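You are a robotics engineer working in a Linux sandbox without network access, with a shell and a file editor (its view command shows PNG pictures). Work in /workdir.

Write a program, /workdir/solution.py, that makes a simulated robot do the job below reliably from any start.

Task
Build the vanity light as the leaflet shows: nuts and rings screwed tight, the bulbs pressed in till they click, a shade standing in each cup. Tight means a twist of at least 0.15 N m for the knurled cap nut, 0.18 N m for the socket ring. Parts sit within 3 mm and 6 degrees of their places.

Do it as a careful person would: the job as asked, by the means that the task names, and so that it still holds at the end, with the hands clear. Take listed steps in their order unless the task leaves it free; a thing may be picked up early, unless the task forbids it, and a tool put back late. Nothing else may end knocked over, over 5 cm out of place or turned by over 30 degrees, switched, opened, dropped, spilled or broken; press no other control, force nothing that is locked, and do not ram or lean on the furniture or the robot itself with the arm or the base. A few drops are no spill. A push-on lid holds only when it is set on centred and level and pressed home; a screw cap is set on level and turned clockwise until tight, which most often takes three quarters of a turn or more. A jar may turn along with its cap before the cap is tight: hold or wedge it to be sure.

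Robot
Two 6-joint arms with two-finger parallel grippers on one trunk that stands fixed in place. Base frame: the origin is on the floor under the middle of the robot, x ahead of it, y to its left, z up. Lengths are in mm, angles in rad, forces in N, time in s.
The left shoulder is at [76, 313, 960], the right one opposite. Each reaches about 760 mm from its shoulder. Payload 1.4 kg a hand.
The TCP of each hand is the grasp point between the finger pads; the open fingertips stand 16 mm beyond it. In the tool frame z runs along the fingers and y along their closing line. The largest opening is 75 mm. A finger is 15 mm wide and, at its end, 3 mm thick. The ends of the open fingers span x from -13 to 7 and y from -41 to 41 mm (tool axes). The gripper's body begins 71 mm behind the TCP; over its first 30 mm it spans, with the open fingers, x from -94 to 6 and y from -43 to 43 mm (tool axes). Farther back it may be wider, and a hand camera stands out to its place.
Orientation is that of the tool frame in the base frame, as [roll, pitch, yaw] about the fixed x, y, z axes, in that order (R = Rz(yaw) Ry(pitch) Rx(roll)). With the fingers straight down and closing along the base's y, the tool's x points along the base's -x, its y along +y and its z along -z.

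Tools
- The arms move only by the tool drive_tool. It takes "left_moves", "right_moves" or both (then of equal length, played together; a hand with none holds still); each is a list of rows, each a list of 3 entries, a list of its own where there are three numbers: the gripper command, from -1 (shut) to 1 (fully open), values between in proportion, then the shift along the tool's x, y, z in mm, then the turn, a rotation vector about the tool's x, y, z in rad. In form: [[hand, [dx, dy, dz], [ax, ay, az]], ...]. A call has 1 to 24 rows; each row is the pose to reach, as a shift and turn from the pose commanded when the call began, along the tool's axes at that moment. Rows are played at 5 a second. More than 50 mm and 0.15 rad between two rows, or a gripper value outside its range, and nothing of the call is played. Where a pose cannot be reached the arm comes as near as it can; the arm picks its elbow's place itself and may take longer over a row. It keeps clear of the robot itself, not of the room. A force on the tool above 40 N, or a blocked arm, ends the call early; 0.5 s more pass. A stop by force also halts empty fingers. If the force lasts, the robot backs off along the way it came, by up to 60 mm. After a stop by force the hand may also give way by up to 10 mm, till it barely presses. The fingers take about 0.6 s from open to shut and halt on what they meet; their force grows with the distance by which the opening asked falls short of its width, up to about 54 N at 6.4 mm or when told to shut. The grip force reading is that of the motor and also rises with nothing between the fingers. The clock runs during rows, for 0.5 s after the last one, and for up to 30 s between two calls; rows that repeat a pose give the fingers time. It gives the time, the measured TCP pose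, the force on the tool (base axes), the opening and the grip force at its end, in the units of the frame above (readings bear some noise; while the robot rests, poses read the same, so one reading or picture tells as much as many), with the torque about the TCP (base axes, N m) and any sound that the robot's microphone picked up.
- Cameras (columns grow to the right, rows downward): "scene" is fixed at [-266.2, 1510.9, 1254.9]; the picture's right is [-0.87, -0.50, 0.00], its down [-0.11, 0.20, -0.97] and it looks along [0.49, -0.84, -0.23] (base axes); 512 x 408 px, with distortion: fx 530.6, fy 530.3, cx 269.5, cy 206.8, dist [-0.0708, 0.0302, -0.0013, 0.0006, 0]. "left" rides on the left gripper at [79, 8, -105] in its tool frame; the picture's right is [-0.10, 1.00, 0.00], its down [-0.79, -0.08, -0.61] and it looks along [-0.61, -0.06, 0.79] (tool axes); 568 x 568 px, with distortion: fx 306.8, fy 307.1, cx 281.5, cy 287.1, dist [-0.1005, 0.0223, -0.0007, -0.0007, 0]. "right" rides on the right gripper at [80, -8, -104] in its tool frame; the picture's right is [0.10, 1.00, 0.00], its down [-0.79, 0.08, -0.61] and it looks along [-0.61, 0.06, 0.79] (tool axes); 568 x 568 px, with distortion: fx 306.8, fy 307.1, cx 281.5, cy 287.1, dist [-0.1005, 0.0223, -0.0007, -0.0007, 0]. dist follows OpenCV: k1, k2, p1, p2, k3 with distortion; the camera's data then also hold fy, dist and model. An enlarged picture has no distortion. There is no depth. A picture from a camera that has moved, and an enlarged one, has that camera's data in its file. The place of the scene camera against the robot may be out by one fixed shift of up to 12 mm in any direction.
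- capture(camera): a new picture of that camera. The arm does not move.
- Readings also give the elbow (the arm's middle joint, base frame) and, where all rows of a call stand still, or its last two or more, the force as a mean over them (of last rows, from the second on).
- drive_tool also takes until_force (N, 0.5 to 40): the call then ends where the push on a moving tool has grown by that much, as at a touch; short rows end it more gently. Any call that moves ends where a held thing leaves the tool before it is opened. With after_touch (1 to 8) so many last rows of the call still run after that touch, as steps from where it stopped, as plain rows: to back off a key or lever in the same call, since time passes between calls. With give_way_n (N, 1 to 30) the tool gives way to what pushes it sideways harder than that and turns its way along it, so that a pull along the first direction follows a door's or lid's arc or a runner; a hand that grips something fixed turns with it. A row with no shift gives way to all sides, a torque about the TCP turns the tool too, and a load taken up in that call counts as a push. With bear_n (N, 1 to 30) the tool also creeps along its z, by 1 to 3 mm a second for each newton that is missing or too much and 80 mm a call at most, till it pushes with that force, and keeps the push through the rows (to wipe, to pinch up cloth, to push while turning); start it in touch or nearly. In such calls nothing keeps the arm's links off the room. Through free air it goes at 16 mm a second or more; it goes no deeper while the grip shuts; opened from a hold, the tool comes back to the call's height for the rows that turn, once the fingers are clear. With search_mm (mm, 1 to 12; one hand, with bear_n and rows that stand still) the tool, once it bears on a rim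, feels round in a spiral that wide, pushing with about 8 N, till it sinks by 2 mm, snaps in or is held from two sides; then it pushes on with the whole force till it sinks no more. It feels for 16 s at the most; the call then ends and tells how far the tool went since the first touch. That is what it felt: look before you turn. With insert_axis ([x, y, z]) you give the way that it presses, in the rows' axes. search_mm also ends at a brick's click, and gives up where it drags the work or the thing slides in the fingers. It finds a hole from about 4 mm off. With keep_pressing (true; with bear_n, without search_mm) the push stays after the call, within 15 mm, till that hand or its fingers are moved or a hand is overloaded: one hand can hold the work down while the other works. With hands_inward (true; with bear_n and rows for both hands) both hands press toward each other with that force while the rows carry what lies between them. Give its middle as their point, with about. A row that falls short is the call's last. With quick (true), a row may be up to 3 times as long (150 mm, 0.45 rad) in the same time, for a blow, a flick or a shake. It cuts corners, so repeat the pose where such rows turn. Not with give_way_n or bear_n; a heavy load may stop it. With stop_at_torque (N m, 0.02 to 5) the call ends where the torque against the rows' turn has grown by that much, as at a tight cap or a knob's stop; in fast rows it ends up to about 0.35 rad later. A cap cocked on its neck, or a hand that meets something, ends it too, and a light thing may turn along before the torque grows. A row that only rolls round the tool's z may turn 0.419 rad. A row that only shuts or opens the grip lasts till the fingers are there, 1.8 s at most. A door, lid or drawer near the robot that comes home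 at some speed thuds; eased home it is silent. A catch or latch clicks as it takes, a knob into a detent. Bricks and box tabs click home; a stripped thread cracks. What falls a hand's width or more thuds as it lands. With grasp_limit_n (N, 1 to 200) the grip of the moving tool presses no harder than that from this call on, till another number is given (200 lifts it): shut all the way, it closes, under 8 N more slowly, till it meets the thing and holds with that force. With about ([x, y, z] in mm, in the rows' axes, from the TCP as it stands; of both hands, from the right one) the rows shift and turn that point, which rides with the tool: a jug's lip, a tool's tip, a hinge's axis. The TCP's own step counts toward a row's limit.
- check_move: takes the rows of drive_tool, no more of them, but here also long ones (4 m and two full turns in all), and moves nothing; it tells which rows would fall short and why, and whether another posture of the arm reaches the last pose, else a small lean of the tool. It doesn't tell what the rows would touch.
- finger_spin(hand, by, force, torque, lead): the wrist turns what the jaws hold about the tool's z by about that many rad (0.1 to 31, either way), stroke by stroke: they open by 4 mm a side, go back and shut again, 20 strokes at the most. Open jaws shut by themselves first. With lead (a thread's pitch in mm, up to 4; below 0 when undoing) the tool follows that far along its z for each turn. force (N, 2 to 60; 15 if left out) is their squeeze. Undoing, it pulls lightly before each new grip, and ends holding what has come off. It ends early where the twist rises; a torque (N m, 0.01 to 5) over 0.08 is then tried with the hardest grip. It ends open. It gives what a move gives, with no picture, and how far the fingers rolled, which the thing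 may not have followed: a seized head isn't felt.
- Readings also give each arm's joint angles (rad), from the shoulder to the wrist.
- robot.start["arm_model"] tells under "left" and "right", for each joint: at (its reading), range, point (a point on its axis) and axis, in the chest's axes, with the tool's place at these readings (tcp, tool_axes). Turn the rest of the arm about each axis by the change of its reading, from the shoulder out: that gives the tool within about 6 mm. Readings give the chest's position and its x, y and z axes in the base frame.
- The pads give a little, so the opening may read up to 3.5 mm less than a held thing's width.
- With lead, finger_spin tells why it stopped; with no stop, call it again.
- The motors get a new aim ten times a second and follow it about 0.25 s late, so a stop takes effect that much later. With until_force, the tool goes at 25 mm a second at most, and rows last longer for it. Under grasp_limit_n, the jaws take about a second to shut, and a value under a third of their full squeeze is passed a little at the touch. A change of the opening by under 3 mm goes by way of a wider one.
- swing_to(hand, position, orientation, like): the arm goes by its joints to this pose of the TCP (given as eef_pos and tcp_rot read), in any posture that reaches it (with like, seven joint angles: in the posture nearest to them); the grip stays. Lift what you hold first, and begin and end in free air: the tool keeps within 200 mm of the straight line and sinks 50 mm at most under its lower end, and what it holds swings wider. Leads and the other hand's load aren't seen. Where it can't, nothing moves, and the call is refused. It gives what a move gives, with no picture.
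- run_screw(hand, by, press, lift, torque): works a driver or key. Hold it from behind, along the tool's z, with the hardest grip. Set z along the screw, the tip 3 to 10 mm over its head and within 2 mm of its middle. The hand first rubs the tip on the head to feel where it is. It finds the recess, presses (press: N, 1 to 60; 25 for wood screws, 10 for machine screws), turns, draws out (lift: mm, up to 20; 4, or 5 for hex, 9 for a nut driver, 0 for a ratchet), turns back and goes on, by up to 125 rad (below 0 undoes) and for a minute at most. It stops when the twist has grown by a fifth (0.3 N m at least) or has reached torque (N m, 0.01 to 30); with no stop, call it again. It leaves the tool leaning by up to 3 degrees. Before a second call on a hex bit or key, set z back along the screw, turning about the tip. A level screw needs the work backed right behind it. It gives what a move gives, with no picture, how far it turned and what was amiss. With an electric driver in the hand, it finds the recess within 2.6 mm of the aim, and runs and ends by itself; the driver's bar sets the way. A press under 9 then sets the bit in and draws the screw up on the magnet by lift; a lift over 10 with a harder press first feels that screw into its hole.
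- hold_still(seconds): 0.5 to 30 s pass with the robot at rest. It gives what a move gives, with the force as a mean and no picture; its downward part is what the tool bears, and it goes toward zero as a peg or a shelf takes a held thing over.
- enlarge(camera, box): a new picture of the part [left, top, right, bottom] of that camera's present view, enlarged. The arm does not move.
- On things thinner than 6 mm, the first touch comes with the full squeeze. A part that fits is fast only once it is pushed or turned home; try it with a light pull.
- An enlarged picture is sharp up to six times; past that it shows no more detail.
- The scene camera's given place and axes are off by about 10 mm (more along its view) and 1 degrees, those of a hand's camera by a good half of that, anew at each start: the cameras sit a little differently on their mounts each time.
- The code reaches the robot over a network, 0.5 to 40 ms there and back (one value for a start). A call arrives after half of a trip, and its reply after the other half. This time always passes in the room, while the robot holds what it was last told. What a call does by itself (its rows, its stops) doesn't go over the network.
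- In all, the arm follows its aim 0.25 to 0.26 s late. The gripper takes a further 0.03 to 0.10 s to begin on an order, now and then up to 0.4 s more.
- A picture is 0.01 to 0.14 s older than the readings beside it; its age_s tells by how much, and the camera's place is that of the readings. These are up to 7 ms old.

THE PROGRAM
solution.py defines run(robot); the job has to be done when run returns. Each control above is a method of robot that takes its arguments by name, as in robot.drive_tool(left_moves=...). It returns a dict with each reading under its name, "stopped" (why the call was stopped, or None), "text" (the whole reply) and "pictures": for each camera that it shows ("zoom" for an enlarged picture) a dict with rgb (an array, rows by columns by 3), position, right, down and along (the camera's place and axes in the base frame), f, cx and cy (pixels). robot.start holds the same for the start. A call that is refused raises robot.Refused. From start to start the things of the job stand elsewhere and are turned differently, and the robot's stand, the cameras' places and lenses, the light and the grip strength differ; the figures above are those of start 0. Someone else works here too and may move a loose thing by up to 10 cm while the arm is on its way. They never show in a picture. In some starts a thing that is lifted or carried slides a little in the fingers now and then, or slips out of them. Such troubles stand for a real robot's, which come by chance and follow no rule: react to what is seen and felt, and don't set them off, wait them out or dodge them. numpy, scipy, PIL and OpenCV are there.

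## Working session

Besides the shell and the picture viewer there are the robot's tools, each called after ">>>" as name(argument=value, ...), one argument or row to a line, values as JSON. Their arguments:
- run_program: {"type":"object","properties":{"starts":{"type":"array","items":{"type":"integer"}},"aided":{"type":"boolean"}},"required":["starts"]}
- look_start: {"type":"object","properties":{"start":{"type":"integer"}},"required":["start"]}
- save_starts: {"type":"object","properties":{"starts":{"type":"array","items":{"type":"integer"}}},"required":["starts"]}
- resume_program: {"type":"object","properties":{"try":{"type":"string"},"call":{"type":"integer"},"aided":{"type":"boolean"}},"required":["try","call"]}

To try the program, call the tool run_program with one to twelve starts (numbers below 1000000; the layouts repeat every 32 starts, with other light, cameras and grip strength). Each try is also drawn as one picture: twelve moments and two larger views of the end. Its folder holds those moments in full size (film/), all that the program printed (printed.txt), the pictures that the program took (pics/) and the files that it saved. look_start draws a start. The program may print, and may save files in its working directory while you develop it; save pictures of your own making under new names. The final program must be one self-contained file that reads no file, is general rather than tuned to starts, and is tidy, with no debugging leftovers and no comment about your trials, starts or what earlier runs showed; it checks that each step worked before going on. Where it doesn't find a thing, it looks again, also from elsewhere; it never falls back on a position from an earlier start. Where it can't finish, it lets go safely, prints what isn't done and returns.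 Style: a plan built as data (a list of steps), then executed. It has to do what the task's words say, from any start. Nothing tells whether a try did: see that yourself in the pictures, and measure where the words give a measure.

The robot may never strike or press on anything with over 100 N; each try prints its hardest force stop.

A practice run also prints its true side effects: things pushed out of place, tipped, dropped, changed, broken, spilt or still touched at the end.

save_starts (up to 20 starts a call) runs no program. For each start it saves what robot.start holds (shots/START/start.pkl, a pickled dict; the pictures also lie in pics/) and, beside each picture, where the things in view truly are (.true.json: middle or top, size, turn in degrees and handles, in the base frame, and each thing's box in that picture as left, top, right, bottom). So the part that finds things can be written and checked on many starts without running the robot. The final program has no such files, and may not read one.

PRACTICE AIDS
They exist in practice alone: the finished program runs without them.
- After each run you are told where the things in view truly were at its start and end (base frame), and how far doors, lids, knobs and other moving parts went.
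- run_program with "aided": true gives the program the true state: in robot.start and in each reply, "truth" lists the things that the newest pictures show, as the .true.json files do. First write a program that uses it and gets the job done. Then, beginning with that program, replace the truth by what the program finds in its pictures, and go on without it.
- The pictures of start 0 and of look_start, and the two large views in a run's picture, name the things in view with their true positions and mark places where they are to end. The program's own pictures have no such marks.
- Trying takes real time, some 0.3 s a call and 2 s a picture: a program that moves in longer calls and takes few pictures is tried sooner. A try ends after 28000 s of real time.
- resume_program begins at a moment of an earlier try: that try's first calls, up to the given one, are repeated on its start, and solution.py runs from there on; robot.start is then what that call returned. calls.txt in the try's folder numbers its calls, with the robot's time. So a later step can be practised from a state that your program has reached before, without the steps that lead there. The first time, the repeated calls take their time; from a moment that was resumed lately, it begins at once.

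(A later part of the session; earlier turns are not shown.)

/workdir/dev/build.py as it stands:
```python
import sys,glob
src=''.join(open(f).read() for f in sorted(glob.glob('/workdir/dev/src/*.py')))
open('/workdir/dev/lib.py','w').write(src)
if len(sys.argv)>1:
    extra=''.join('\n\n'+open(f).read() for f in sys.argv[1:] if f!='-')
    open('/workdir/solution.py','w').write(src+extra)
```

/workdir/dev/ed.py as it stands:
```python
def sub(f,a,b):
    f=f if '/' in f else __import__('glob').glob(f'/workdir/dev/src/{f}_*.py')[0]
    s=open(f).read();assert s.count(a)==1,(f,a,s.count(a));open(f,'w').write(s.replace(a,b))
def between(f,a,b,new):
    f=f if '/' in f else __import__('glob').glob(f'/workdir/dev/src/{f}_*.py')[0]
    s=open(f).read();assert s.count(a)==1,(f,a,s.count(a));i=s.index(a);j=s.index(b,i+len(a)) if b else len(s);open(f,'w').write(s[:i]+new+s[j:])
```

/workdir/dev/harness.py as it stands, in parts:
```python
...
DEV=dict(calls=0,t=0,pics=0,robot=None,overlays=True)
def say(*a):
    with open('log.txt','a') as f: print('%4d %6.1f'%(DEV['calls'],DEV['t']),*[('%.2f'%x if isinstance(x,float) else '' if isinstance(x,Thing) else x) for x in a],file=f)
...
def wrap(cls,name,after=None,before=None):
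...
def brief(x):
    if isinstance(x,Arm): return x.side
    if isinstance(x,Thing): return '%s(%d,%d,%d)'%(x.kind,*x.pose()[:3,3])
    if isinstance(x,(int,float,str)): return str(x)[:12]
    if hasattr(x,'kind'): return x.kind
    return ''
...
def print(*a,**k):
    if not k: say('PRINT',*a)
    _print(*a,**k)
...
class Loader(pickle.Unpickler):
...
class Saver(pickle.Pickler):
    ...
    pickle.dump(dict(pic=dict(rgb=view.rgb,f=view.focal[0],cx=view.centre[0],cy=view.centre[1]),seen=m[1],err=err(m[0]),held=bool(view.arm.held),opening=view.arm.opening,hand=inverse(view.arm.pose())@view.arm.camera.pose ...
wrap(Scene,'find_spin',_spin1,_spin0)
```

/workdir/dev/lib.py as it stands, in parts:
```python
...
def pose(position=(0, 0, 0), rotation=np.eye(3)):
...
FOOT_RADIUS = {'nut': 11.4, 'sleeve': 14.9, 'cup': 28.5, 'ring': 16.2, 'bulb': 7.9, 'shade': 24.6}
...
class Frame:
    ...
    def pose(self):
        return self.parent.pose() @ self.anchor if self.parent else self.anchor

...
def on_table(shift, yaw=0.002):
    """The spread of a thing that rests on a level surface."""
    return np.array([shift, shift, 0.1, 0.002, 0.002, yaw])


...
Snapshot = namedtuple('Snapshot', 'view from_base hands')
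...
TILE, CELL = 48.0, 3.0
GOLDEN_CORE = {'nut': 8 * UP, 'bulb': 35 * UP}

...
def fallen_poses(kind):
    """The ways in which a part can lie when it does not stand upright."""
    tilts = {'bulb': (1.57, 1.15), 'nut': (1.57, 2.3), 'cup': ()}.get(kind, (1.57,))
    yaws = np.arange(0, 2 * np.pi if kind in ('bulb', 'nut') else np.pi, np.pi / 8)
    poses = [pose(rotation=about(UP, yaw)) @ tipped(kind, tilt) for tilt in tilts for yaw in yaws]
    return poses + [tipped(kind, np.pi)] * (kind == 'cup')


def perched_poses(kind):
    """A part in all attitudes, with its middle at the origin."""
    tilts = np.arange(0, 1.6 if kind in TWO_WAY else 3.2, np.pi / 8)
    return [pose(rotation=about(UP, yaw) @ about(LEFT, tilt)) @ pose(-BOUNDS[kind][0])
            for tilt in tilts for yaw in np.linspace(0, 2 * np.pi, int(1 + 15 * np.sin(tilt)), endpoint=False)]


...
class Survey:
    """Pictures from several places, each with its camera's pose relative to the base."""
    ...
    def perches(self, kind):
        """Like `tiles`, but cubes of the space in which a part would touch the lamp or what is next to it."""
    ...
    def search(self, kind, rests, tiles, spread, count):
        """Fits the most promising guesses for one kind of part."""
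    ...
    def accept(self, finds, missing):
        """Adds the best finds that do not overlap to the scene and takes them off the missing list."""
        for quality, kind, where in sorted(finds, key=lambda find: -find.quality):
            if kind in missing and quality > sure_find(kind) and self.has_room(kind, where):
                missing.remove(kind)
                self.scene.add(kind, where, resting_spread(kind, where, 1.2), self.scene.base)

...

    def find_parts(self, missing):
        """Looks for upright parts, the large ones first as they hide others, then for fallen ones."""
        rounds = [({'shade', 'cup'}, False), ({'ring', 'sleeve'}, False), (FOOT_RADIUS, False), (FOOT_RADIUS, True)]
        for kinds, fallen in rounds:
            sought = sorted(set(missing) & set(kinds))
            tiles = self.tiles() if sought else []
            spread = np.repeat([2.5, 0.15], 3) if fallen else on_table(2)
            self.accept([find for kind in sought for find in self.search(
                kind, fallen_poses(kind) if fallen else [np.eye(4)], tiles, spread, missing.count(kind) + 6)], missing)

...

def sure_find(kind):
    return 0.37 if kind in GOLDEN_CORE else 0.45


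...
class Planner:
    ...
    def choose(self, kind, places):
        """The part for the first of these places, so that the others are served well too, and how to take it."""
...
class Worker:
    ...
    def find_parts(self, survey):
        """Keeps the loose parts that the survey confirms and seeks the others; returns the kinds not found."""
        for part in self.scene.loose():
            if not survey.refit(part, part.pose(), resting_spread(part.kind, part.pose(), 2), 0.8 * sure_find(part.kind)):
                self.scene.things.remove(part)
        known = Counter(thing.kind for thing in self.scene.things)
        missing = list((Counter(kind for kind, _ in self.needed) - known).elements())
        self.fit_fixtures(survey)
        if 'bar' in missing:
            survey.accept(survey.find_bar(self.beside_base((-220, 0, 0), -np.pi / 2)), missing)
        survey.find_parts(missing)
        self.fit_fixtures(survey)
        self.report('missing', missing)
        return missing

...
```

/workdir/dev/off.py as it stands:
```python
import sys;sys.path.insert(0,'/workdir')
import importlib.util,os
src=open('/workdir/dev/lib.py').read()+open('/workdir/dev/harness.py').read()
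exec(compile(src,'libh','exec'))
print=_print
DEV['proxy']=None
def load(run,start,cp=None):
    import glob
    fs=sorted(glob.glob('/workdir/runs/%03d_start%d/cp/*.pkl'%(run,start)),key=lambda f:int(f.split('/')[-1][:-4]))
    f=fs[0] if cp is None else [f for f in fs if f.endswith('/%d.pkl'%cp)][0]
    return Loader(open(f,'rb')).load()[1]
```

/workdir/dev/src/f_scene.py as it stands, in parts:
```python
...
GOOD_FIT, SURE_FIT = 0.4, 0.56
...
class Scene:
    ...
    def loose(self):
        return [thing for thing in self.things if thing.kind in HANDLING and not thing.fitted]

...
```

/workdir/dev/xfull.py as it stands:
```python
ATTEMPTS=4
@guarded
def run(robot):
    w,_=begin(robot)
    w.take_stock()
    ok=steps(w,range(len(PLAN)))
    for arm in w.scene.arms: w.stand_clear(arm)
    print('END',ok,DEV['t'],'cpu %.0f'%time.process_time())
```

```bash
cd /workdir/dev; cat > _e.py <<'E'
from ed import *
between('g','    def find_parts(self, missing):','def sure_find','''    def find_upright(self, missing):
        """Looks for parts that stand on the table, the large ones first as they hide others."""
        for kinds in (('shade', 'cup'), ('ring', 'sleeve'), FOOT_RADIUS):
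            sought = sorted(set(missing) & set(kinds))
            tiles = self.tiles() if sought else []
            self.accept([find for kind in sought for find in self.search(
                kind, [np.eye(4)], tiles, on_table(2), missing.count(kind) + 6)], missing)

    def find_fallen(self, missing):
        """Looks for a part that lies on the table or, failing a sure find there, has fallen onto something."""
        for kind in sorted(set(missing) & set(FOOT_RADIUS)):
            finds = self.search(kind, fallen_poses(kind), self.tiles(), TUMBLED, missing.count(kind) + 6)
            self.accept([find for find in finds if find.quality > SURE_FIT], missing)
            if kind in missing:
                self.accept(finds + self.search(kind, perched_poses(kind), self.perches(kind), TUMBLED, 24), missing)


''')
sub('g',"GOLDEN_CORE = {","TUMBLED = np.repeat([2.5, 0.17], 3)  # the spread of a guess for a part that is not upright\nGOLDEN_CORE = {")
sub('i','''        survey.find_parts(missing)
''','''        survey.find_upright(missing)
        survey.find_fallen(missing)
''')
sub('./harness.py',"wrap(Scene,'find_spin',_spin1,_spin0)","""wrap(Scene,'find_spin',_spin1,_spin0)
def _ff(sv,missing):
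    if missing: os.makedirs('sv',exist_ok=True);[x.view.fields.clear() for x in sv.snapshots];Saver(open('sv/%d.pkl'%DEV['calls'],'wb')).dump((sv.scene,[tuple(x) for x in sv.snapshots],list(missing)));say('FALLEN?',missing)
    return len(sv.scene.things)
wrap(Survey,'find_fallen',lambda r,m,sv,missing:[say('FOUND',t,brief(t),t.pose()[:3,2]) for t in sv.scene.things[m:]],_ff)""")
E
python3 _e.py; python3 build.py; cat > r2.py <<'E'
exec(open('/workdir/dev/off.py').read())
w,sn=Loader(open('r1.pkl','rb')).load();s=w.scene;sv=Survey(s);sv.snapshots=[Snapshot(*x) for x in sn]
s.things.remove([t for t in s.loose() if t.kind=='ring'][0])
m=['ring'];t0=time.process_time();sv.find_upright(m);sv.find_fallen(m);print(m,time.process_time()-t0)
part,ch=w.planner.choose('ring',[110.]);print(part.pose().round(2),ch.cost,ch.arm.side,(part.pose()@ch.grasp).round(2),time.process_time()-t0)
E
python3 r2.py; rm -rf sv log.txt
```

```text
[] 48.470391938000006
[[  0.33  -0.51  -0.79 579.46]
 [ -0.16  -0.86   0.49 -98.56]
 [ -0.93  -0.04  -0.36 833.95]
 [  0.     0.     0.     1.  ]] 9.158102223844166 left [[ -0.3    0.51   0.8  559.6 ]
 [  0.22   0.86  -0.47 -86.47]
 [ -0.93   0.04  -0.37 829.97]
 [  0.     0.     0.     1.  ]] 55.232897349000005
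```

```bash
cd /workdir/dev; python3 build.py harness.py xfull.py; cat > sm <<'E'
#!/bin/bash
# usage: sm run : short summary of every start
for d in /workdir/runs/$(printf %03d $1)_start*; do echo "== $(basename $d)"; grep -E "PRINT|Error|FALLEN|FOUND|missing \[.+\]|REFUSED|blocked|force on|out of reach|thud|crack" $d/log.txt | sed 's/\[ */[/g; s/  */ /g' | cut -c1-${W:-150}; awk '/dragged/{d++} / enter /{e++} END{print " enters",e,"drags",d}' $d/log.txt; done
E
chmod +x sm
```

```text
(no output)
```

>>> run_program(
  starts=[0,3,6,8,14,9,10,13],
  aided=true,
)

```text
start 0: the program ran to its end; ended at 2219 s after 970 calls; force stops 0; side effects: none; picture: runs/029_start0/film.png
truly, at the start (base frame, mm): cover bar middle [380.0, 45.0, 744.0], turned -90.0 degrees; stem sleeve middle [364.0, 270.0, 750.0], turned -100.0 degrees; shade cup middle [435.0, 274.0, 748.0], turned -89.0 degrees; opal shade middle [520.0, -196.0, 782.0], turned -145.0 degrees; stem sleeve middle [461.0, 131.0, 750.0], turned -12.0 degrees; shade cup middle [561.0, 300.0, 748.0], turned 107.0 degrees; opal shade middle [383.0, -212.0, 782.0], turned 157.0 degrees; stem sleeve middle [522.0, 231.0, 750.0], turned 3.0 degrees; shade cup middle [727.0, 310.0, 748.0], turned -179.0 degrees; opal shade middle [490.0, -286.0, 782.0], turned 73.0 degrees; knurled cap nut middle [447.0, 49.0, 749.0], turned -113.0 degrees; knurled cap nut middle [394.0, -282.0, 749.0], turned -144.0 degrees; socket ring middle [608.0, -263.0, 753.0], turned 114.0 degrees; capsule bulb middle [548.0, -29.0, 766.0], turned -46.0 degrees; socket ring middle [487.0, -93.0, 753.0], turned -99.0 degrees; capsule bulb middle [474.0, -24.0, 766.0], turned 168.0 degrees
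truly, at the end (base frame, mm): cover bar middle [591.0, 19.0, 774.0], turned -90.0 degrees; stem sleeve middle [590.0, 20.0, 789.0], turned -101.0 degrees; shade cup middle [589.0, 130.0, 807.0], turned -162.0 degrees; opal shade middle [589.0, 20.0, 845.0], turned -126.0 degrees; stem sleeve middle [590.0, -90.0, 789.0], turned -49.0 degrees; shade cup middle [589.0, 20.0, 807.0], turned 62.0 degrees; opal shade middle [589.0, 131.0, 845.0], turned -154.0 degrees; stem sleeve middle [590.0, 130.0, 789.0], turned -7.0 degrees; shade cup middle [591.0, -90.0, 807.0], turned 171.0 degrees; opal shade middle [592.0, -89.0, 845.0], turned 125.0 degrees; knurled cap nut middle [590.0, 75.0, 788.0], turned -114.0 degrees; knurled cap nut middle [590.0, -35.0, 788.0], turned 148.0 degrees; socket ring middle [590.0, -90.0, 816.0], turned 75.0 degrees; capsule bulb middle [590.0, -90.0, 848.0], turned 83.0 degrees; socket ring middle [590.0, 130.0, 816.0], turned -123.0 degrees; capsule bulb middle [590.0, 130.0, 848.0], turned -91.0 degrees
screw tight the ring at -110 mm: the ring does not sit in its place
put on the shade at -110 mm: the left hand lost its hold
END True 2219.4 cpu 113

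start 3: the program ran to its end; ended at 2597 s after 1180 calls; force stops 0; side effects: none; picture: runs/029_start3/film.png
truly, at the start (base frame, mm): cover bar middle [368.0, 14.0, 744.0], turned -87.0 degrees; stem sleeve middle [503.0, 117.0, 750.0], turned 64.0 degrees; shade cup middle [401.0, 312.0, 748.0], turned -80.0 degrees; opal shade middle [368.0, -206.0, 782.0], turned -130.0 degrees; stem sleeve middle [442.0, 121.0, 750.0], turned 5.0 degrees; shade cup middle [506.0, 192.0, 748.0], turned -146.0 degrees; opal shade middle [473.0, -256.0, 782.0], turned 137.0 degrees; stem sleeve middle [555.0, 266.0, 750.0], turned 162.0 degrees; shade cup middle [685.0, 299.0, 748.0], turned -140.0 degrees; opal shade middle [587.0, -258.0, 782.0], turned 42.0 degrees; knurled cap nut middle [530.0, -20.0, 749.0], turned 139.0 degrees; knurled cap nut middle [671.0, -292.0, 749.0], turned -147.0 degrees; socket ring middle [443.0, -62.0, 753.0], turned -29.0 degrees; capsule bulb middle [632.0, -77.0, 766.0], turned -83.0 degrees; socket ring middle [546.0, -177.0, 753.0], turned 168.0 degrees; capsule bulb middle [430.0, -188.0, 766.0], turned 149.0 degrees
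truly, at the end (base frame, mm): cover bar middle [591.0, 19.0, 774.0], turned -90.0 degrees; stem sleeve middle [590.0, 130.0, 789.0], turned 134.0 degrees; shade cup middle [590.0, 131.0, 807.0], turned -170.0 degrees; opal shade middle [590.0, 131.0, 845.0], turned -95.0 degrees; stem sleeve middle [590.0, -90.0, 789.0], turned 2.0 degrees; shade cup middle [590.0, 20.0, 807.0], turned 174.0 degrees; opal shade middle [590.0, 20.0, 845.0], turned 160.0 degrees; stem sleeve middle [590.0, 20.0, 789.0], turned 132.0 degrees; shade cup middle [589.0, -91.0, 807.0], turned -142.0 degrees; opal shade middle [590.0, -90.0, 845.0], turned -106.0 degrees; knurled cap nut middle [590.0, 75.0, 788.0], turned 111.0 degrees; knurled cap nut middle [590.0, -35.0, 788.0], turned 178.0 degrees; socket ring middle [590.0, -90.0, 816.0], turned -180.0 degrees
put on the bar at +0 mm: the right hand lost its hold
put on the sleeve at +110 mm: the sleeve is not where it should be
put on the bulb at +0 mm: the bulb did not go on
put on the shade at -110 mm: the left hand lost its hold
put on the shade at +110 mm: the right hand lost its hold
END True 2597.0 cpu 239

start 6: the program ran to its end; ended at 2096 s after 955 calls; force stops 0; side effects: none; picture: runs/029_start6/film.png
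truly, at the start (base frame, mm): cover bar middle [320.0, 18.0, 744.0], turned -92.0 degrees; stem sleeve middle [421.0, 198.0, 750.0], turned 55.0 degrees; shade cup middle [411.0, 294.0, 748.0], turned -81.0 degrees; opal shade middle [334.0, -223.0, 782.0], turned -55.0 degrees; stem sleeve middle [279.0, 282.0, 750.0], turned 109.0 degrees; shade cup middle [689.0, 299.0, 748.0], turned 118.0 degrees; opal shade middle [485.0, -270.0, 782.0], turned -76.0 degrees; stem sleeve middle [486.0, 0.0, 750.0], turned 26.0 degrees; shade cup middle [590.0, 293.0, 748.0], turned -81.0 degrees; opal shade middle [567.0, -254.0, 782.0], turned 15.0 degrees; knurled cap nut middle [402.0, 108.0, 749.0], turned -177.0 degrees; knurled cap nut middle [407.0, -251.0, 749.0], turned -170.0 degrees; socket ring middle [425.0, -204.0, 753.0], turned 2.0 degrees; capsule bulb middle [507.0, 233.0, 766.0], turned 138.0 degrees; socket ring middle [454.0, -105.0, 753.0], turned 84.0 degrees; capsule bulb middle [326.0, 241.0, 766.0], turned -7.0 degrees
truly, at the end (base frame, mm): cover bar middle [540.0, 20.0, 774.0], turned -90.0 degrees; stem sleeve middle [539.0, 130.0, 789.0], turned 44.0 degrees; shade cup middle [540.0, 130.0, 807.0], turned -69.0 degrees; opal shade middle [540.0, 131.0, 845.0], turned -14.0 degrees; stem sleeve middle [541.0, 20.0, 789.0], turned 69.0 degrees; shade cup middle [540.0, 21.0, 807.0], turned 88.0 degrees; opal shade middle [540.0, -91.0, 845.0], turned -75.0 degrees; stem sleeve middle [540.0, -90.0, 789.0], turned 35.0 degrees; shade cup middle [539.0, -89.0, 807.0], turned -82.0 degrees; opal shade middle [539.0, 20.0, 845.0], turned 35.0 degrees; knurled cap nut middle [540.0, 75.0, 788.0], turned -177.0 degrees; knurled cap nut middle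 [540.0, -35.0, 788.0], turned 118.0 degrees; socket ring middle [540.0, -90.0, 816.0], turned 22.0 degrees; capsule bulb middle [540.0, -90.0, 848.0], turned -84.0 degrees; socket ring middle [540.0, 130.0, 816.0], turned 26.0 degrees; capsule bulb middle [540.0, 130.0, 848.0], turned -92.0 degrees
screw tight the ring at +0 mm: the ring does not sit in its place
screw tight the ring at +0 mm: the left hand lost its hold
END True 2095.5 cpu 315

start 8: the program ran to its end; ended at 1953 s after 779 calls; force stops 0; side effects: none; picture: runs/029_start8/film.png
truly, at the start (base frame, mm): cover bar middle [319.0, -30.0, 744.0], turned -86.0 degrees; stem sleeve middle [511.0, 263.0, 750.0], turned 60.0 degrees; shade cup middle [330.0, 230.0, 748.0], turned 49.0 degrees; opal shade middle [455.0, -335.0, 782.0], turned -35.0 degrees; stem sleeve middle [405.0, 131.0, 750.0], turned -62.0 degrees; shade cup middle [425.0, 254.0, 748.0], turned -152.0 degrees; opal shade middle [308.0, -327.0, 782.0], turned 154.0 degrees; stem sleeve middle [409.0, 69.0, 750.0], turned -72.0 degrees; shade cup middle [636.0, 227.0, 748.0], turned -55.0 degrees; opal shade middle [587.0, -340.0, 782.0], turned -130.0 degrees; knurled cap nut middle [462.0, 185.0, 749.0], turned -70.0 degrees; knurled cap nut middle [386.0, -256.0, 749.0], turned -162.0 degrees; socket ring middle [381.0, -318.0, 753.0], turned -40.0 degrees; capsule bulb middle [475.0, 72.0, 748.0], turned 157.0 degrees; socket ring middle [304.0, -256.0, 753.0], turned 33.0 degrees; capsule bulb middle [449.0, -141.0, 766.0], turned -162.0 degrees
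truly, at the end (base frame, mm): cover bar middle [540.0, -31.0, 774.0], turned -90.0 degrees; stem sleeve middle [540.0, 80.0, 789.0], turned 40.0 degrees; shade cup middle [539.0, -140.0, 807.0], turned 0.0 degrees; opal shade middle [538.0, -141.0, 845.0], turned -56.0 degrees; stem sleeve middle [540.0, -30.0, 789.0], turned -82.0 degrees; shade cup middle [539.0, 81.0, 807.0], turned -145.0 degrees; opal shade middle [539.0, 80.0, 845.0], turned -166.0 degrees; stem sleeve middle [539.0, -140.0, 789.0], turned -103.0 degrees; shade cup middle [540.0, -29.0, 807.0], turned -86.0 degrees; opal shade middle [541.0, -29.0, 845.0], turned -74.0 degrees; knurled cap nut middle [540.0, 25.0, 788.0], turned -55.0 degrees; knurled cap nut middle [540.0, -85.0, 788.0], turned -109.0 degrees; socket ring middle [540.0, -140.0, 816.0], turned -32.0 degrees; capsule bulb middle [540.0, 80.0, 848.0], turned 94.0 degrees; socket ring middle [540.0, 80.0, 816.0], turned 60.0 degrees; capsule bulb middle [540.0, -140.0, 848.0], turned -91.0 degrees
END True 1953.2 cpu 297

start 14: the program ran to its end; ended at 1467 s after 704 calls; force stops 0; side effects: none; picture: runs/029_start14/film.png
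truly, at the start (base frame, mm): cover bar middle [424.0, -3.0, 744.0], turned -90.0 degrees; stem sleeve middle [566.0, 180.0, 750.0], turned 12.0 degrees; shade cup middle [414.0, 260.0, 748.0], turned 41.0 degrees; opal shade middle [544.0, -197.0, 782.0], turned -22.0 degrees; stem sleeve middle [492.0, -124.0, 750.0], turned -36.0 degrees; shade cup middle [633.0, 252.0, 748.0], turned 169.0 degrees; opal shade middle [770.0, -302.0, 782.0], turned 87.0 degrees; stem sleeve middle [496.0, 73.0, 750.0], turned -99.0 degrees; shade cup middle [741.0, 241.0, 748.0], turned 120.0 degrees; opal shade middle [635.0, -258.0, 782.0], turned -13.0 degrees; knurled cap nut middle [490.0, 293.0, 749.0], turned -106.0 degrees; knurled cap nut middle [480.0, -260.0, 749.0], turned -109.0 degrees; socket ring middle [571.0, -333.0, 753.0], turned 11.0 degrees; capsule bulb middle [497.0, -49.0, 766.0], turned 142.0 degrees; socket ring middle [537.0, -279.0, 753.0], turned -13.0 degrees; capsule bulb middle [444.0, -329.0, 766.0], turned 115.0 degrees
truly, at the end (base frame, mm): cover bar middle [641.0, -31.0, 774.0], turned -90.0 degrees; stem sleeve middle [640.0, 80.0, 789.0], turned 0.0 degrees; shade cup middle [414.0, 260.0, 748.0], turned 41.0 degrees; opal shade middle [544.0, -197.0, 782.0], turned -22.0 degrees; stem sleeve middle [640.0, -31.0, 789.0], turned -7.0 degrees; shade cup middle [633.0, 252.0, 748.0], turned 169.0 degrees; opal shade middle [770.0, -302.0, 782.0], turned 87.0 degrees; stem sleeve middle [640.0, -140.0, 789.0], turned -129.0 degrees; shade cup middle [741.0, 241.0, 748.0], turned 120.0 degrees; opal shade middle [635.0, -258.0, 782.0], turned -13.0 degrees; knurled cap nut middle [640.0, 25.0, 788.0], turned -173.0 degrees; knurled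 cap nut middle [640.0, -85.0, 788.0], turned -82.0 degrees; socket ring middle [571.0, -333.0, 753.0], turned 11.0 degrees; capsule bulb middle [497.0, -49.0, 766.0], turned 142.0 degrees; socket ring middle [537.0, -279.0, 753.0], turned -13.0 degrees; capsule bulb middle [444.0, -329.0, 766.0], turned 115.0 degrees
put on the sleeve at -110 mm: the sleeve is stuck on its way down
put on the cup at +0 mm: the cup is not where it should be
put on the cup at +0 mm: the cup is not where it should be
put on the cup at +0 mm: the cup is not where it should be
put on the cup at +0 mm: the cup is not where it should be
END False 1467.1 cpu 94

start 9: the program ran to its end; ended at 859 s after 355 calls; force stops 6, the hardest at 40 N; side effects: none; picture: runs/029_start9/film.png
truly, at the start (base frame, mm): cover bar middle [369.0, -19.0, 744.0], turned -88.0 degrees; stem sleeve middle [362.0, 201.0, 750.0], turned 179.0 degrees; shade cup middle [435.0, 238.0, 748.0], turned 87.0 degrees; opal shade middle [489.0, -228.0, 782.0], turned -6.0 degrees; stem sleeve middle [454.0, 146.0, 750.0], turned -116.0 degrees; shade cup middle [523.0, 249.0, 748.0], turned -82.0 degrees; opal shade middle [536.0, -304.0, 782.0], turned 120.0 degrees; stem sleeve middle [447.0, -51.0, 750.0], turned -29.0 degrees; shade cup middle [627.0, 245.0, 748.0], turned 92.0 degrees; opal shade middle [613.0, -264.0, 782.0], turned -86.0 degrees; knurled cap nut middle [433.0, 13.0, 749.0], turned 116.0 degrees; knurled cap nut middle [680.0, -300.0, 749.0], turned -47.0 degrees; socket ring middle [458.0, -308.0, 753.0], turned 3.0 degrees; capsule bulb middle [456.0, 64.0, 766.0], turned -91.0 degrees; socket ring middle [463.0, -155.0, 753.0], turned 8.0 degrees; capsule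 bulb middle [614.0, 179.0, 766.0], turned -80.0 degrees
truly, at the end (base frame, mm): cover bar middle [591.0, -30.0, 774.0], turned -90.0 degrees; stem sleeve middle [362.0, 201.0, 750.0], turned 179.0 degrees; shade cup middle [435.0, 238.0, 748.0], turned 87.0 degrees; opal shade middle [489.0, -228.0, 782.0], turned -6.0 degrees; stem sleeve middle [454.0, 146.0, 750.0], turned -116.0 degrees; shade cup middle [523.0, 249.0, 748.0], turned -82.0 degrees; opal shade middle [536.0, -304.0, 782.0], turned 120.0 degrees; stem sleeve middle [447.0, -51.0, 750.0], turned -29.0 degrees; shade cup middle [627.0, 245.0, 748.0], turned 92.0 degrees; opal shade middle [613.0, -264.0, 782.0], turned -86.0 degrees; knurled cap nut middle [590.0, -85.0, 788.0], turned 67.0 degrees; knurled cap nut middle [590.0, 25.0, 788.0], turned -126.0 degrees; socket ring middle [458.0, -308.0, 753.0], turned 3.0 degrees; capsule bulb middle [456.0, 64.0, 766.0], turned -91.0 degrees; socket ring middle [463.0, -155.0, 753.0], turned 8.0 degrees; capsule bulb middle [614.0, 179.0, 766.0], turned -80.0 degrees
screw tight the nut at +55 mm: the nut does not sit in its place
screw tight the nut at +55 mm: the right arm was stopped: stopped in row 9 (right hand): the force on the tool passed its limit at 40 N (the readings are from after the stop); the commanded pose is now the measured one
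screw tight the nut at +55 mm: the right arm was stopped: stopped in row 5 (right hand): the force on the tool passed its limit at 40 N (the readings are from after the stop); the commanded pose is now the measured one
screw tight the nut at +55 mm: the right arm was stopped: stopped in row 4 (right hand): the force on the tool passed its limit at 40 N (the readings are from after the stop); the commanded pose is now the measured one
stand clear: the right arm was stopped: stopped in row 5 (right hand): the force on the tool passed its limit at 40 N (the readings are from after the stop); the commanded pose is now the measured one
stand clear: the right arm was stopped: stopped in row 5 (right hand): the force on the tool passed its limit at 40 N (the readings are from after the stop); the commanded pose is now the measured one
stand clear: the right arm was stopped: stopped in row 6 (right hand): the force on the tool passed its limit at 40 N (the readings are from after the stop); the commanded pose is now the measured one
END False 859.4 cpu 40

start 10: the program ran to its end; ended at 1728 s after 778 calls; force stops 0; side effects: none; picture: runs/029_start10/film.png
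truly, at the start (base frame, mm): cover bar middle [327.0, -79.0, 744.0], turned -91.0 degrees; stem sleeve middle [386.0, 127.0, 750.0], turned -71.0 degrees; shade cup middle [445.0, 191.0, 748.0], turned -88.0 degrees; opal shade middle [329.0, -374.0, 782.0], turned -126.0 degrees; stem sleeve middle [334.0, 189.0, 750.0], turned -82.0 degrees; shade cup middle [543.0, 197.0, 748.0], turned -131.0 degrees; opal shade middle [442.0, -272.0, 782.0], turned -166.0 degrees; stem sleeve middle [308.0, 124.0, 750.0], turned 82.0 degrees; shade cup middle [472.0, 31.0, 748.0], turned -110.0 degrees; opal shade middle [571.0, -366.0, 782.0], turned -23.0 degrees; knurled cap nut middle [306.0, 237.0, 749.0], turned 80.0 degrees; knurled cap nut middle [405.0, 20.0, 749.0], turned 105.0 degrees; socket ring middle [496.0, -378.0, 753.0], turned -61.0 degrees; capsule bulb middle [492.0, -40.0, 766.0], turned -61.0 degrees; socket ring middle [444.0, -196.0, 753.0], turned 49.0 degrees; capsule bulb middle [563.0, 111.0, 766.0], turned -80.0 degrees
truly, at the end (base frame, mm): cover bar middle [540.0, -80.0, 774.0], turned -90.0 degrees; stem sleeve middle [540.0, -80.0, 789.0], turned -101.0 degrees; shade cup middle [539.0, -81.0, 807.0], turned -108.0 degrees; opal shade middle [329.0, -374.0, 782.0], turned -126.0 degrees; stem sleeve middle [540.0, 29.0, 789.0], turned -100.0 degrees; shade cup middle [540.0, 31.0, 807.0], turned -141.0 degrees; opal shade middle [442.0, -272.0, 782.0], turned -166.0 degrees; stem sleeve middle [540.0, -190.0, 789.0], turned 32.0 degrees; shade cup middle [539.0, -190.0, 807.0], turned -129.0 degrees; opal shade middle [571.0, -366.0, 782.0], turned -23.0 degrees; knurled cap nut middle [540.0, -25.0, 788.0], turned 7.0 degrees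; knurled cap nut middle [540.0, -135.0, 788.0], turned 73.0 degrees; socket ring middle [496.0, -378.0, 753.0], turned -61.0 degrees; capsule bulb middle [492.0, -40.0, 766.0], turned -61.0 degrees; socket ring middle [540.0, -80.0, 816.0], turned 84.0 degrees; capsule bulb middle [563.0, 111.0, 766.0], turned -80.0 degrees
put on the bar at +0 mm: the right hand lost its hold
put on the bar at +0 mm: the bar is not where it should be
screw tight the ring at -110 mm: the ring does not sit in its place
screw tight the ring at -110 mm: the ring does not sit in its place
screw tight the ring at -110 mm: the ring does not sit in its place
screw tight the ring at -110 mm: the ring does not sit in its place
END False 1728.0 cpu 115

start 13: the program ran to its end; ended at 2420 s after 1005 calls; force stops 0; side effects: none; picture: runs/029_start13/film.png
truly, at the start (base frame, mm): cover bar middle [371.0, -99.0, 744.0], turned -90.0 degrees; stem sleeve middle [467.0, 222.0, 750.0], turned -80.0 degrees; shade cup middle [372.0, 211.0, 748.0], turned -59.0 degrees; opal shade middle [432.0, -365.0, 782.0], turned -99.0 degrees; stem sleeve middle [404.0, 115.0, 750.0], turned 120.0 degrees; shade cup middle [530.0, 182.0, 748.0], turned -90.0 degrees; opal shade middle [511.0, -301.0, 782.0], turned -134.0 degrees; stem sleeve middle [498.0, 56.0, 750.0], turned -83.0 degrees; shade cup middle [619.0, 222.0, 748.0], turned 147.0 degrees; opal shade middle [735.0, -337.0, 782.0], turned 154.0 degrees; knurled cap nut middle [522.0, 105.0, 749.0], turned -36.0 degrees; knurled cap nut middle [442.0, 12.0, 749.0], turned 12.0 degrees; socket ring middle [436.0, -112.0, 753.0], turned 84.0 degrees; socket ring middle [457.0, -183.0, 753.0], turned -119.0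 degrees; capsule bulb middle [590.0, -316.0, 766.0], turned -21.0 degrees; socket ring middle [341.0, -335.0, 753.0], turned 116.0 degrees
truly, at the end (base frame, mm): cover bar middle [590.0, -81.0, 774.0], turned -90.0 degrees; stem sleeve middle [590.0, 30.0, 789.0], turned -140.0 degrees; shade cup middle [589.0, -190.0, 807.0], turned -110.0 degrees; opal shade middle [589.0, -80.0, 845.0], turned -130.0 degrees; stem sleeve middle [590.0, -190.0, 789.0], turned 80.0 degrees; shade cup middle [589.0, 30.0, 807.0], turned -107.0 degrees; opal shade middle [589.0, -191.0, 845.0], turned -125.0 degrees; stem sleeve middle [590.0, -80.0, 789.0], turned -103.0 degrees; shade cup middle [590.0, -79.0, 807.0], turned 137.0 degrees; opal shade middle [589.0, 30.0, 845.0], turned -176.0 degrees; knurled cap nut middle [590.0, -25.0, 788.0], turned -68.0 degrees; knurled cap nut middle [590.0, -135.0, 788.0], turned -24.0 degrees; socket ring middle [590.0, -190.0, 816.0], turned -141.0 degrees; capsule bulb middle [590.0, -190.0, 848.0], turned -89.0 degrees
put on the cup at -110 mm: the left hand lost its hold
put on the shade at +110 mm: the right hand lost its hold
END True 2420.3 cpu 106
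```

```bash
cd /workdir; dev/sm 29 | grep -v PRINT | cut -c1-110; grep -n "STEP 5" runs/029_start9/log.txt; W=190 dev/lg 29 9 222 246 'CHECKP' | head -60
```

```text
== 029_start0
 enters 18 drags 19
== 029_start10
 enters 11 drags 11
== 029_start13
 enters 18 drags 18
== 029_start14
 enters 7 drags 7
== 029_start3
1152 2533.6 FALLEN? ['shade']
1152 2533.6 FOUND shade(595,-304,764) [-0.19 0.98 -0.01]
 enters 20 drags 24
== 029_start6
 559 1282.3 FALLEN? ['ring', 'bulb']
 559 1282.3 FOUND ring(551,27,802) [-0.02 0.01 1. ]
 559 1282.3 >> missing ['bulb'] 
 597 1375.0 FALLEN? ['ring']
 597 1375.0 FOUND ring(550,27,802) [-0.02 0.01 1. ]
 enters 18 drags 19
== 029_start8
 40 62.0 FALLEN? ['bulb']
 40 62.0 FOUND bulb(454,46,747) [0.37 0.93 0.02]
 enters 18 drags 19
== 029_start9
 331 836.9 TEXT drive_tool stopped in row 9 (right hand): the force on the tool passed its limit at 40 N (the 
 333 838.4 TROUBLE in follow the right arm was stopped: stopped in row 9 (right hand): the force on the tool p
 335 840.8 TEXT drive_tool stopped in row 5 (right hand): the force on the tool passed its limit at 40 N (the 
 337 842.3 TROUBLE in follow the right arm was stopped: stopped in row 5 (right hand): the force on the tool p
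 339 844.5 TEXT drive_tool stopped in row 4 (right hand): the force on the tool passed its limit at 40 N (the 
 341 845.9 TROUBLE in follow the right arm was stopped: stopped in row 4 (right hand): the force on the tool p
 344 848.9 TEXT drive_tool stopped in row 5 (right hand): the force on the tool passed its limit at 40 N (the 
 346 850.4 TROUBLE in follow the right arm was stopped: stopped in row 5 (right hand): the force on the tool p
 348 852.9 TEXT drive_tool stopped in row 5 (right hand): the force on the tool passed its limit at 40 N (the 
 350 854.4 TROUBLE in follow the right arm was stopped: stopped in row 5 (right hand): the force on the tool p
 352 856.7 TEXT drive_tool stopped in row 6 (right hand): the force on the tool passed its limit at 40 N (the 
 354 858.1 TROUBLE in follow the right arm was stopped: stopped in row 6 (right hand): the force on the tool p
 enters 3 drags 3
337: 258  559.5 STEP 5 screw tight the nut at +55 mm
 222 506.6 mv l 1 at [582 24 799] asked [3 -17 26 -13 -32 -50] err [-1 2 9 -22 15 17] [2.6 -0.2 -1.5] lag [6 -29 4 7 -26 -28] F [9.4 -6.9 -0.8] w 21.30
 222 506.6 >> tighten 0.19 
 223 507.5 mv l 1 at [581 24 799] asked [5 -10 8 5 -33 -46] err [-1 7 -2 -11 13 21] [2.3 -0.2 -1.7] lag [5 -34 15 26 -24 -32] F [9.2 -6.7 -1.7] w 21.30
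 223 507.5 >> tighten 0.19 
 224 508.4 mv l 1 at [582 24 799] asked [4 -13 15 -3 -33 -50] err [0 9 -9 -5 12 21] [2.7 -0.1 -1.5] lag [4 -36 22 -10 -23 -32] F [8.5 -6.3 -2.0] w 21.30
 224 508.4 >> tighten 0.21 
 225 509.4 mv l 1 at [582 24 799] asked [3 -15 21 -8 -31 -49] err [-1 4 4 -18 13 20] [2.5 -0.5 -1.5] lag [5 -31 9 3 -24 -31] F [8.3 -5.9 -1.3] w 21.30
 225 509.4 >> tighten 0.18 
 226 510.3 mv l 1 at [581 25 799] asked [5 -10 8 6 -32 -48] err [0 8 -7 -5 8 20] [2.3 -0.3 -1.5] lag [4 -35 20 20 -19 -31] F [9.0 -6.3 -0.7] w 21.30
 226 510.3 >> tighten 0.22 
 227 511.2 mv l 1 at [582 24 799] asked [3 -13 17 -5 -28 -48] err [0 8 -6 -8 9 21] [2.4 -0.7 -1.4] lag [4 -35 19 -7 -20 -32] F [7.4 -6.7 -1.6] w 21.30
 227 511.2 >> tighten 0.27 
 228 512.2 mv l 1 at [582 25 799] asked [4 -12 16 -3 -28 -49] err [-0 10 -11 -2 12 26] [2.3 -0.6 -1.6] lag [5 -37 24 -13 -23 -37] F [8.5 -5.5 -1.4] w 21.30
 228 512.2 >> tighten 0.24 
 229 513.1 mv l 1 at [582 25 799] asked [4 -14 19 -6 -32 -54] err [-1 12 -15 1 13 28] [2.4 -0.8 -1.5] lag [5 -39 28 -16 -24 -39] F [9.0 -4.7 -1.3] w 21.30
 229 513.1 >> tighten 0.27 
 230 514.0 mv l 1 at [582 25 799] asked [5 -15 22 -8 -33 -55] err [-1 6 -2 -13 14 27] [2.4 -0.7 -1.4] lag [6 -33 15 -2 -25 -38] F [8.0 -6.6 -1.3] w 21.20
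 230 514.0 >> tighten 0.22 
 231 514.9 mv l 1 at [581 25 799] asked [5 -9 8 6 -34 -54] err [-2 6 -3 -10 19 33] [2.1 -0.7 -1.4] lag [7 -33 16 25 -30 -44] F [9.3 -5.4 -1.5] w 21.20
 231 514.9 >> tighten 0.35 
 233 519.2 >> back [-0.03 -0.65 12.8 ] 
 234 520.9 mv l 4 at [580 24 840] asked [1 15 -148 133 -0 -1] err [4 3 5 -4 -1 -4] [0.5 2.3 -3 ] lag [1 18 -24 19 1 -7] F [-3.0 1.3 0.4] w 32.30
 234 520.9 check_seat left nut(584,23,778) -55.0 38.7 38.7
 235 520.9 see l zoom bas0.56 nut0.41
 235 520.9 >> seat [0.01 -0.14 0.08] TRUE [0 55] foot 39 tilt 0 yaw -126 BEL [-0.1 55 ] 38.8
 235 520.9 STEP 4 put on the nut at +55 mm
 235 520.9 >> seat [-97.98 -157.33 -38.93] TRUE [-157 43] foot 0 tilt 0 yaw 116 BEL [-157.3 43 ] -0.1
 235 520.9 fetch nut 55.0
 235 520.9 >> choice right 0.35 34.38 [-4.09 -3.43 20.16] 
 235 520.9 pick right nut(427,11,739) 
 236 525.9 mv l 18 at [298 450 1023] asked [1081 -1173 1104 347 -568 -1285] err [1 -14 3 1 3 5] [-1.9 -0.4 2.9] lag [4 -13 10 14 -14 -16] F [3.1 1.9 2.1] w 32.30
 237 530.1 mv r 17 at [422 9 890] asked [1278 445 107 -958 -105 -578] err [3 2 -6 9 -1 -0] [-0.8 0.7 0.2] lag [2 19 19 -24 -10 -11] F [-0.3 -0.5 1.9] w 38.40
 237 530.1 check_around right 
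 238 530.1 see r wide bas0.60 cup0.69 cup0.71 cup0.68 sle0.75 sle0.75 sle0.80 nut0.81 bul0.52 bul0.72
 239 532.1 mv r 4 at [424 7 798] asked [-1 162 154 -320 -0 -1] err [-1 2 5 0 0 -1] [-1.3 -1.9 -2.3] lag [-3 19 8 -15 -0 -10] F [-0.1 0.8 1.9] w 38.40
 240 532.1 see r zoom nut0.73
 241 534.1 mv r 5 at [426 10 765] asked [2 86 21 -126 -1 -1] err [2 0 3 -2 -2 -1] [-0.9 -0.1 -0.7] lag [3 21 10 -13 -9 -10] F [1.0 1.1 1.3] w 38.40
 242 534.1 see r zoom nut0.58
 243 535.5 mv r 3 at [424 8 760] asked [0 11 0 0 0 0] err [0 0 1 -1 -0 0] [-0.2 -0 -0.2] lag [-0 21 -4 1 0 -0] F [-1.3 -1.0 2.2] w 38.40
 243 535.5 >> grasp [0.16 0.73 0.22 0.04 0.1 0.03] 
 244 537.3 grip r (0 35) 21.50 30.60
 245 539.0 mv r 4 at [424 8 800] asked [-1 -101 -27 127 1 1] err [-2 1 -2 3 -0 2] [0.7 -0.7 0.1] lag [-3 -29 -18 10 11 9] F [0.3 0.1 -3.7] w 21.50
 246 539.0 see r zoom bas0.66 nut0.53
```

```bash
cd /workdir; ls dev dev/src; wc -l dev/src/*.py; cat dev/lg dev/sm; cat dev/build.py
```

```text
dev:
_e.py
build.py
c1.pkl
c1.py
c2.py
c3.py
c3_14.pkl
c3_2.pkl
c3_9.pkl
c4.py
ed.py
f1.py
f2.py
f3.py
g1.pkl
g1.py
g2.py
g3.pkl
g3.py
gfit.py
harness.py
k1.py
k2.py
k3.py
kin.py
kin0.py
lg
lib.py
mont.py
off.py
ov.py
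p1.py
p2.py
p3.py
p4.py
p5.py
q1.py
q2.py
q3.py
q4.py
q5.py
q6.py
r1.pkl
r1.py
r2.py
s1.py
s2.py
s3.py
s4.py
sm
src
src_v1
src_v2
src_v3
src_v4
t1.py
t2.py
t3.py
t4.py
t5.py
tile.py
u.py
v1.py
v2.py
v3.py
v4.py
v5.py
v6.py
vis0.py
x1.py
x2.py
x3.py
x4.py
x5.py
x6.py
x7.py
x8.py
x9.py
x_survey.py
xfull.py

dev/src:
a_geometry.py
b_shapes.py
c_vision.py
d_belief.py
e_arm.py
f_scene.py
g_survey.py
h_planning.py
i_skills.py
j_plan.py
   174 dev/src/a_geometry.py
   255 dev/src/b_shapes.py
   154 dev/src/c_vision.py
    98 dev/src/d_belief.py
   288 dev/src/e_arm.py
   122 dev/src/f_scene.py
   224 dev/src/g_survey.py
   276 dev/src/h_planning.py
   404 dev/src/i_skills.py
    75 dev/src/j_plan.py
  2070 total
#!/bin/bash
# usage: lg run start from to [grep -v pattern]
awk -v a=${3:-0} -v b=${4:-99999} '($1+0>=a && $1+0<=b && $1 ~ /^[0-9]+$/) || /Error|Trouble/' /workdir/runs/$(printf %03d $1)_start$2/log.txt | grep -v "None [a-z]* joints allow a turn[^|]*$" | grep -Ev "${5:-XXXX}" | sed 's/\[ */[/g; s/  */ /g; s/\. / /g; s/\.\]/]/g; s/, / /g' | cut -c1-${W:-260}
#!/bin/bash
# usage: sm run : short summary of every start
for d in /workdir/runs/$(printf %03d $1)_start*; do echo "== $(basename $d)"; grep -E "PRINT|Error|FALLEN|FOUND|missing \[.+\]|REFUSED|blocked|force on|out of reach|thud|crack" $d/log.txt | sed 's/\[ */[/g; s/  */ /g' | cut -c1-${W:-150}; awk '/dragged/{d++} / enter /{e++} END{print " enters",e,"drags",d}' $d/log.txt; done
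import sys,glob
src=''.join(open(f).read() for f in sorted(glob.glob('/workdir/dev/src/*.py')))
open('/workdir/dev/lib.py','w').write(src)
if len(sys.argv)>1:
    extra=''.join('\n\n'+open(f).read() for f in sys.argv[1:] if f!='-')
    open('/workdir/solution.py','w').write(src+extra)
```

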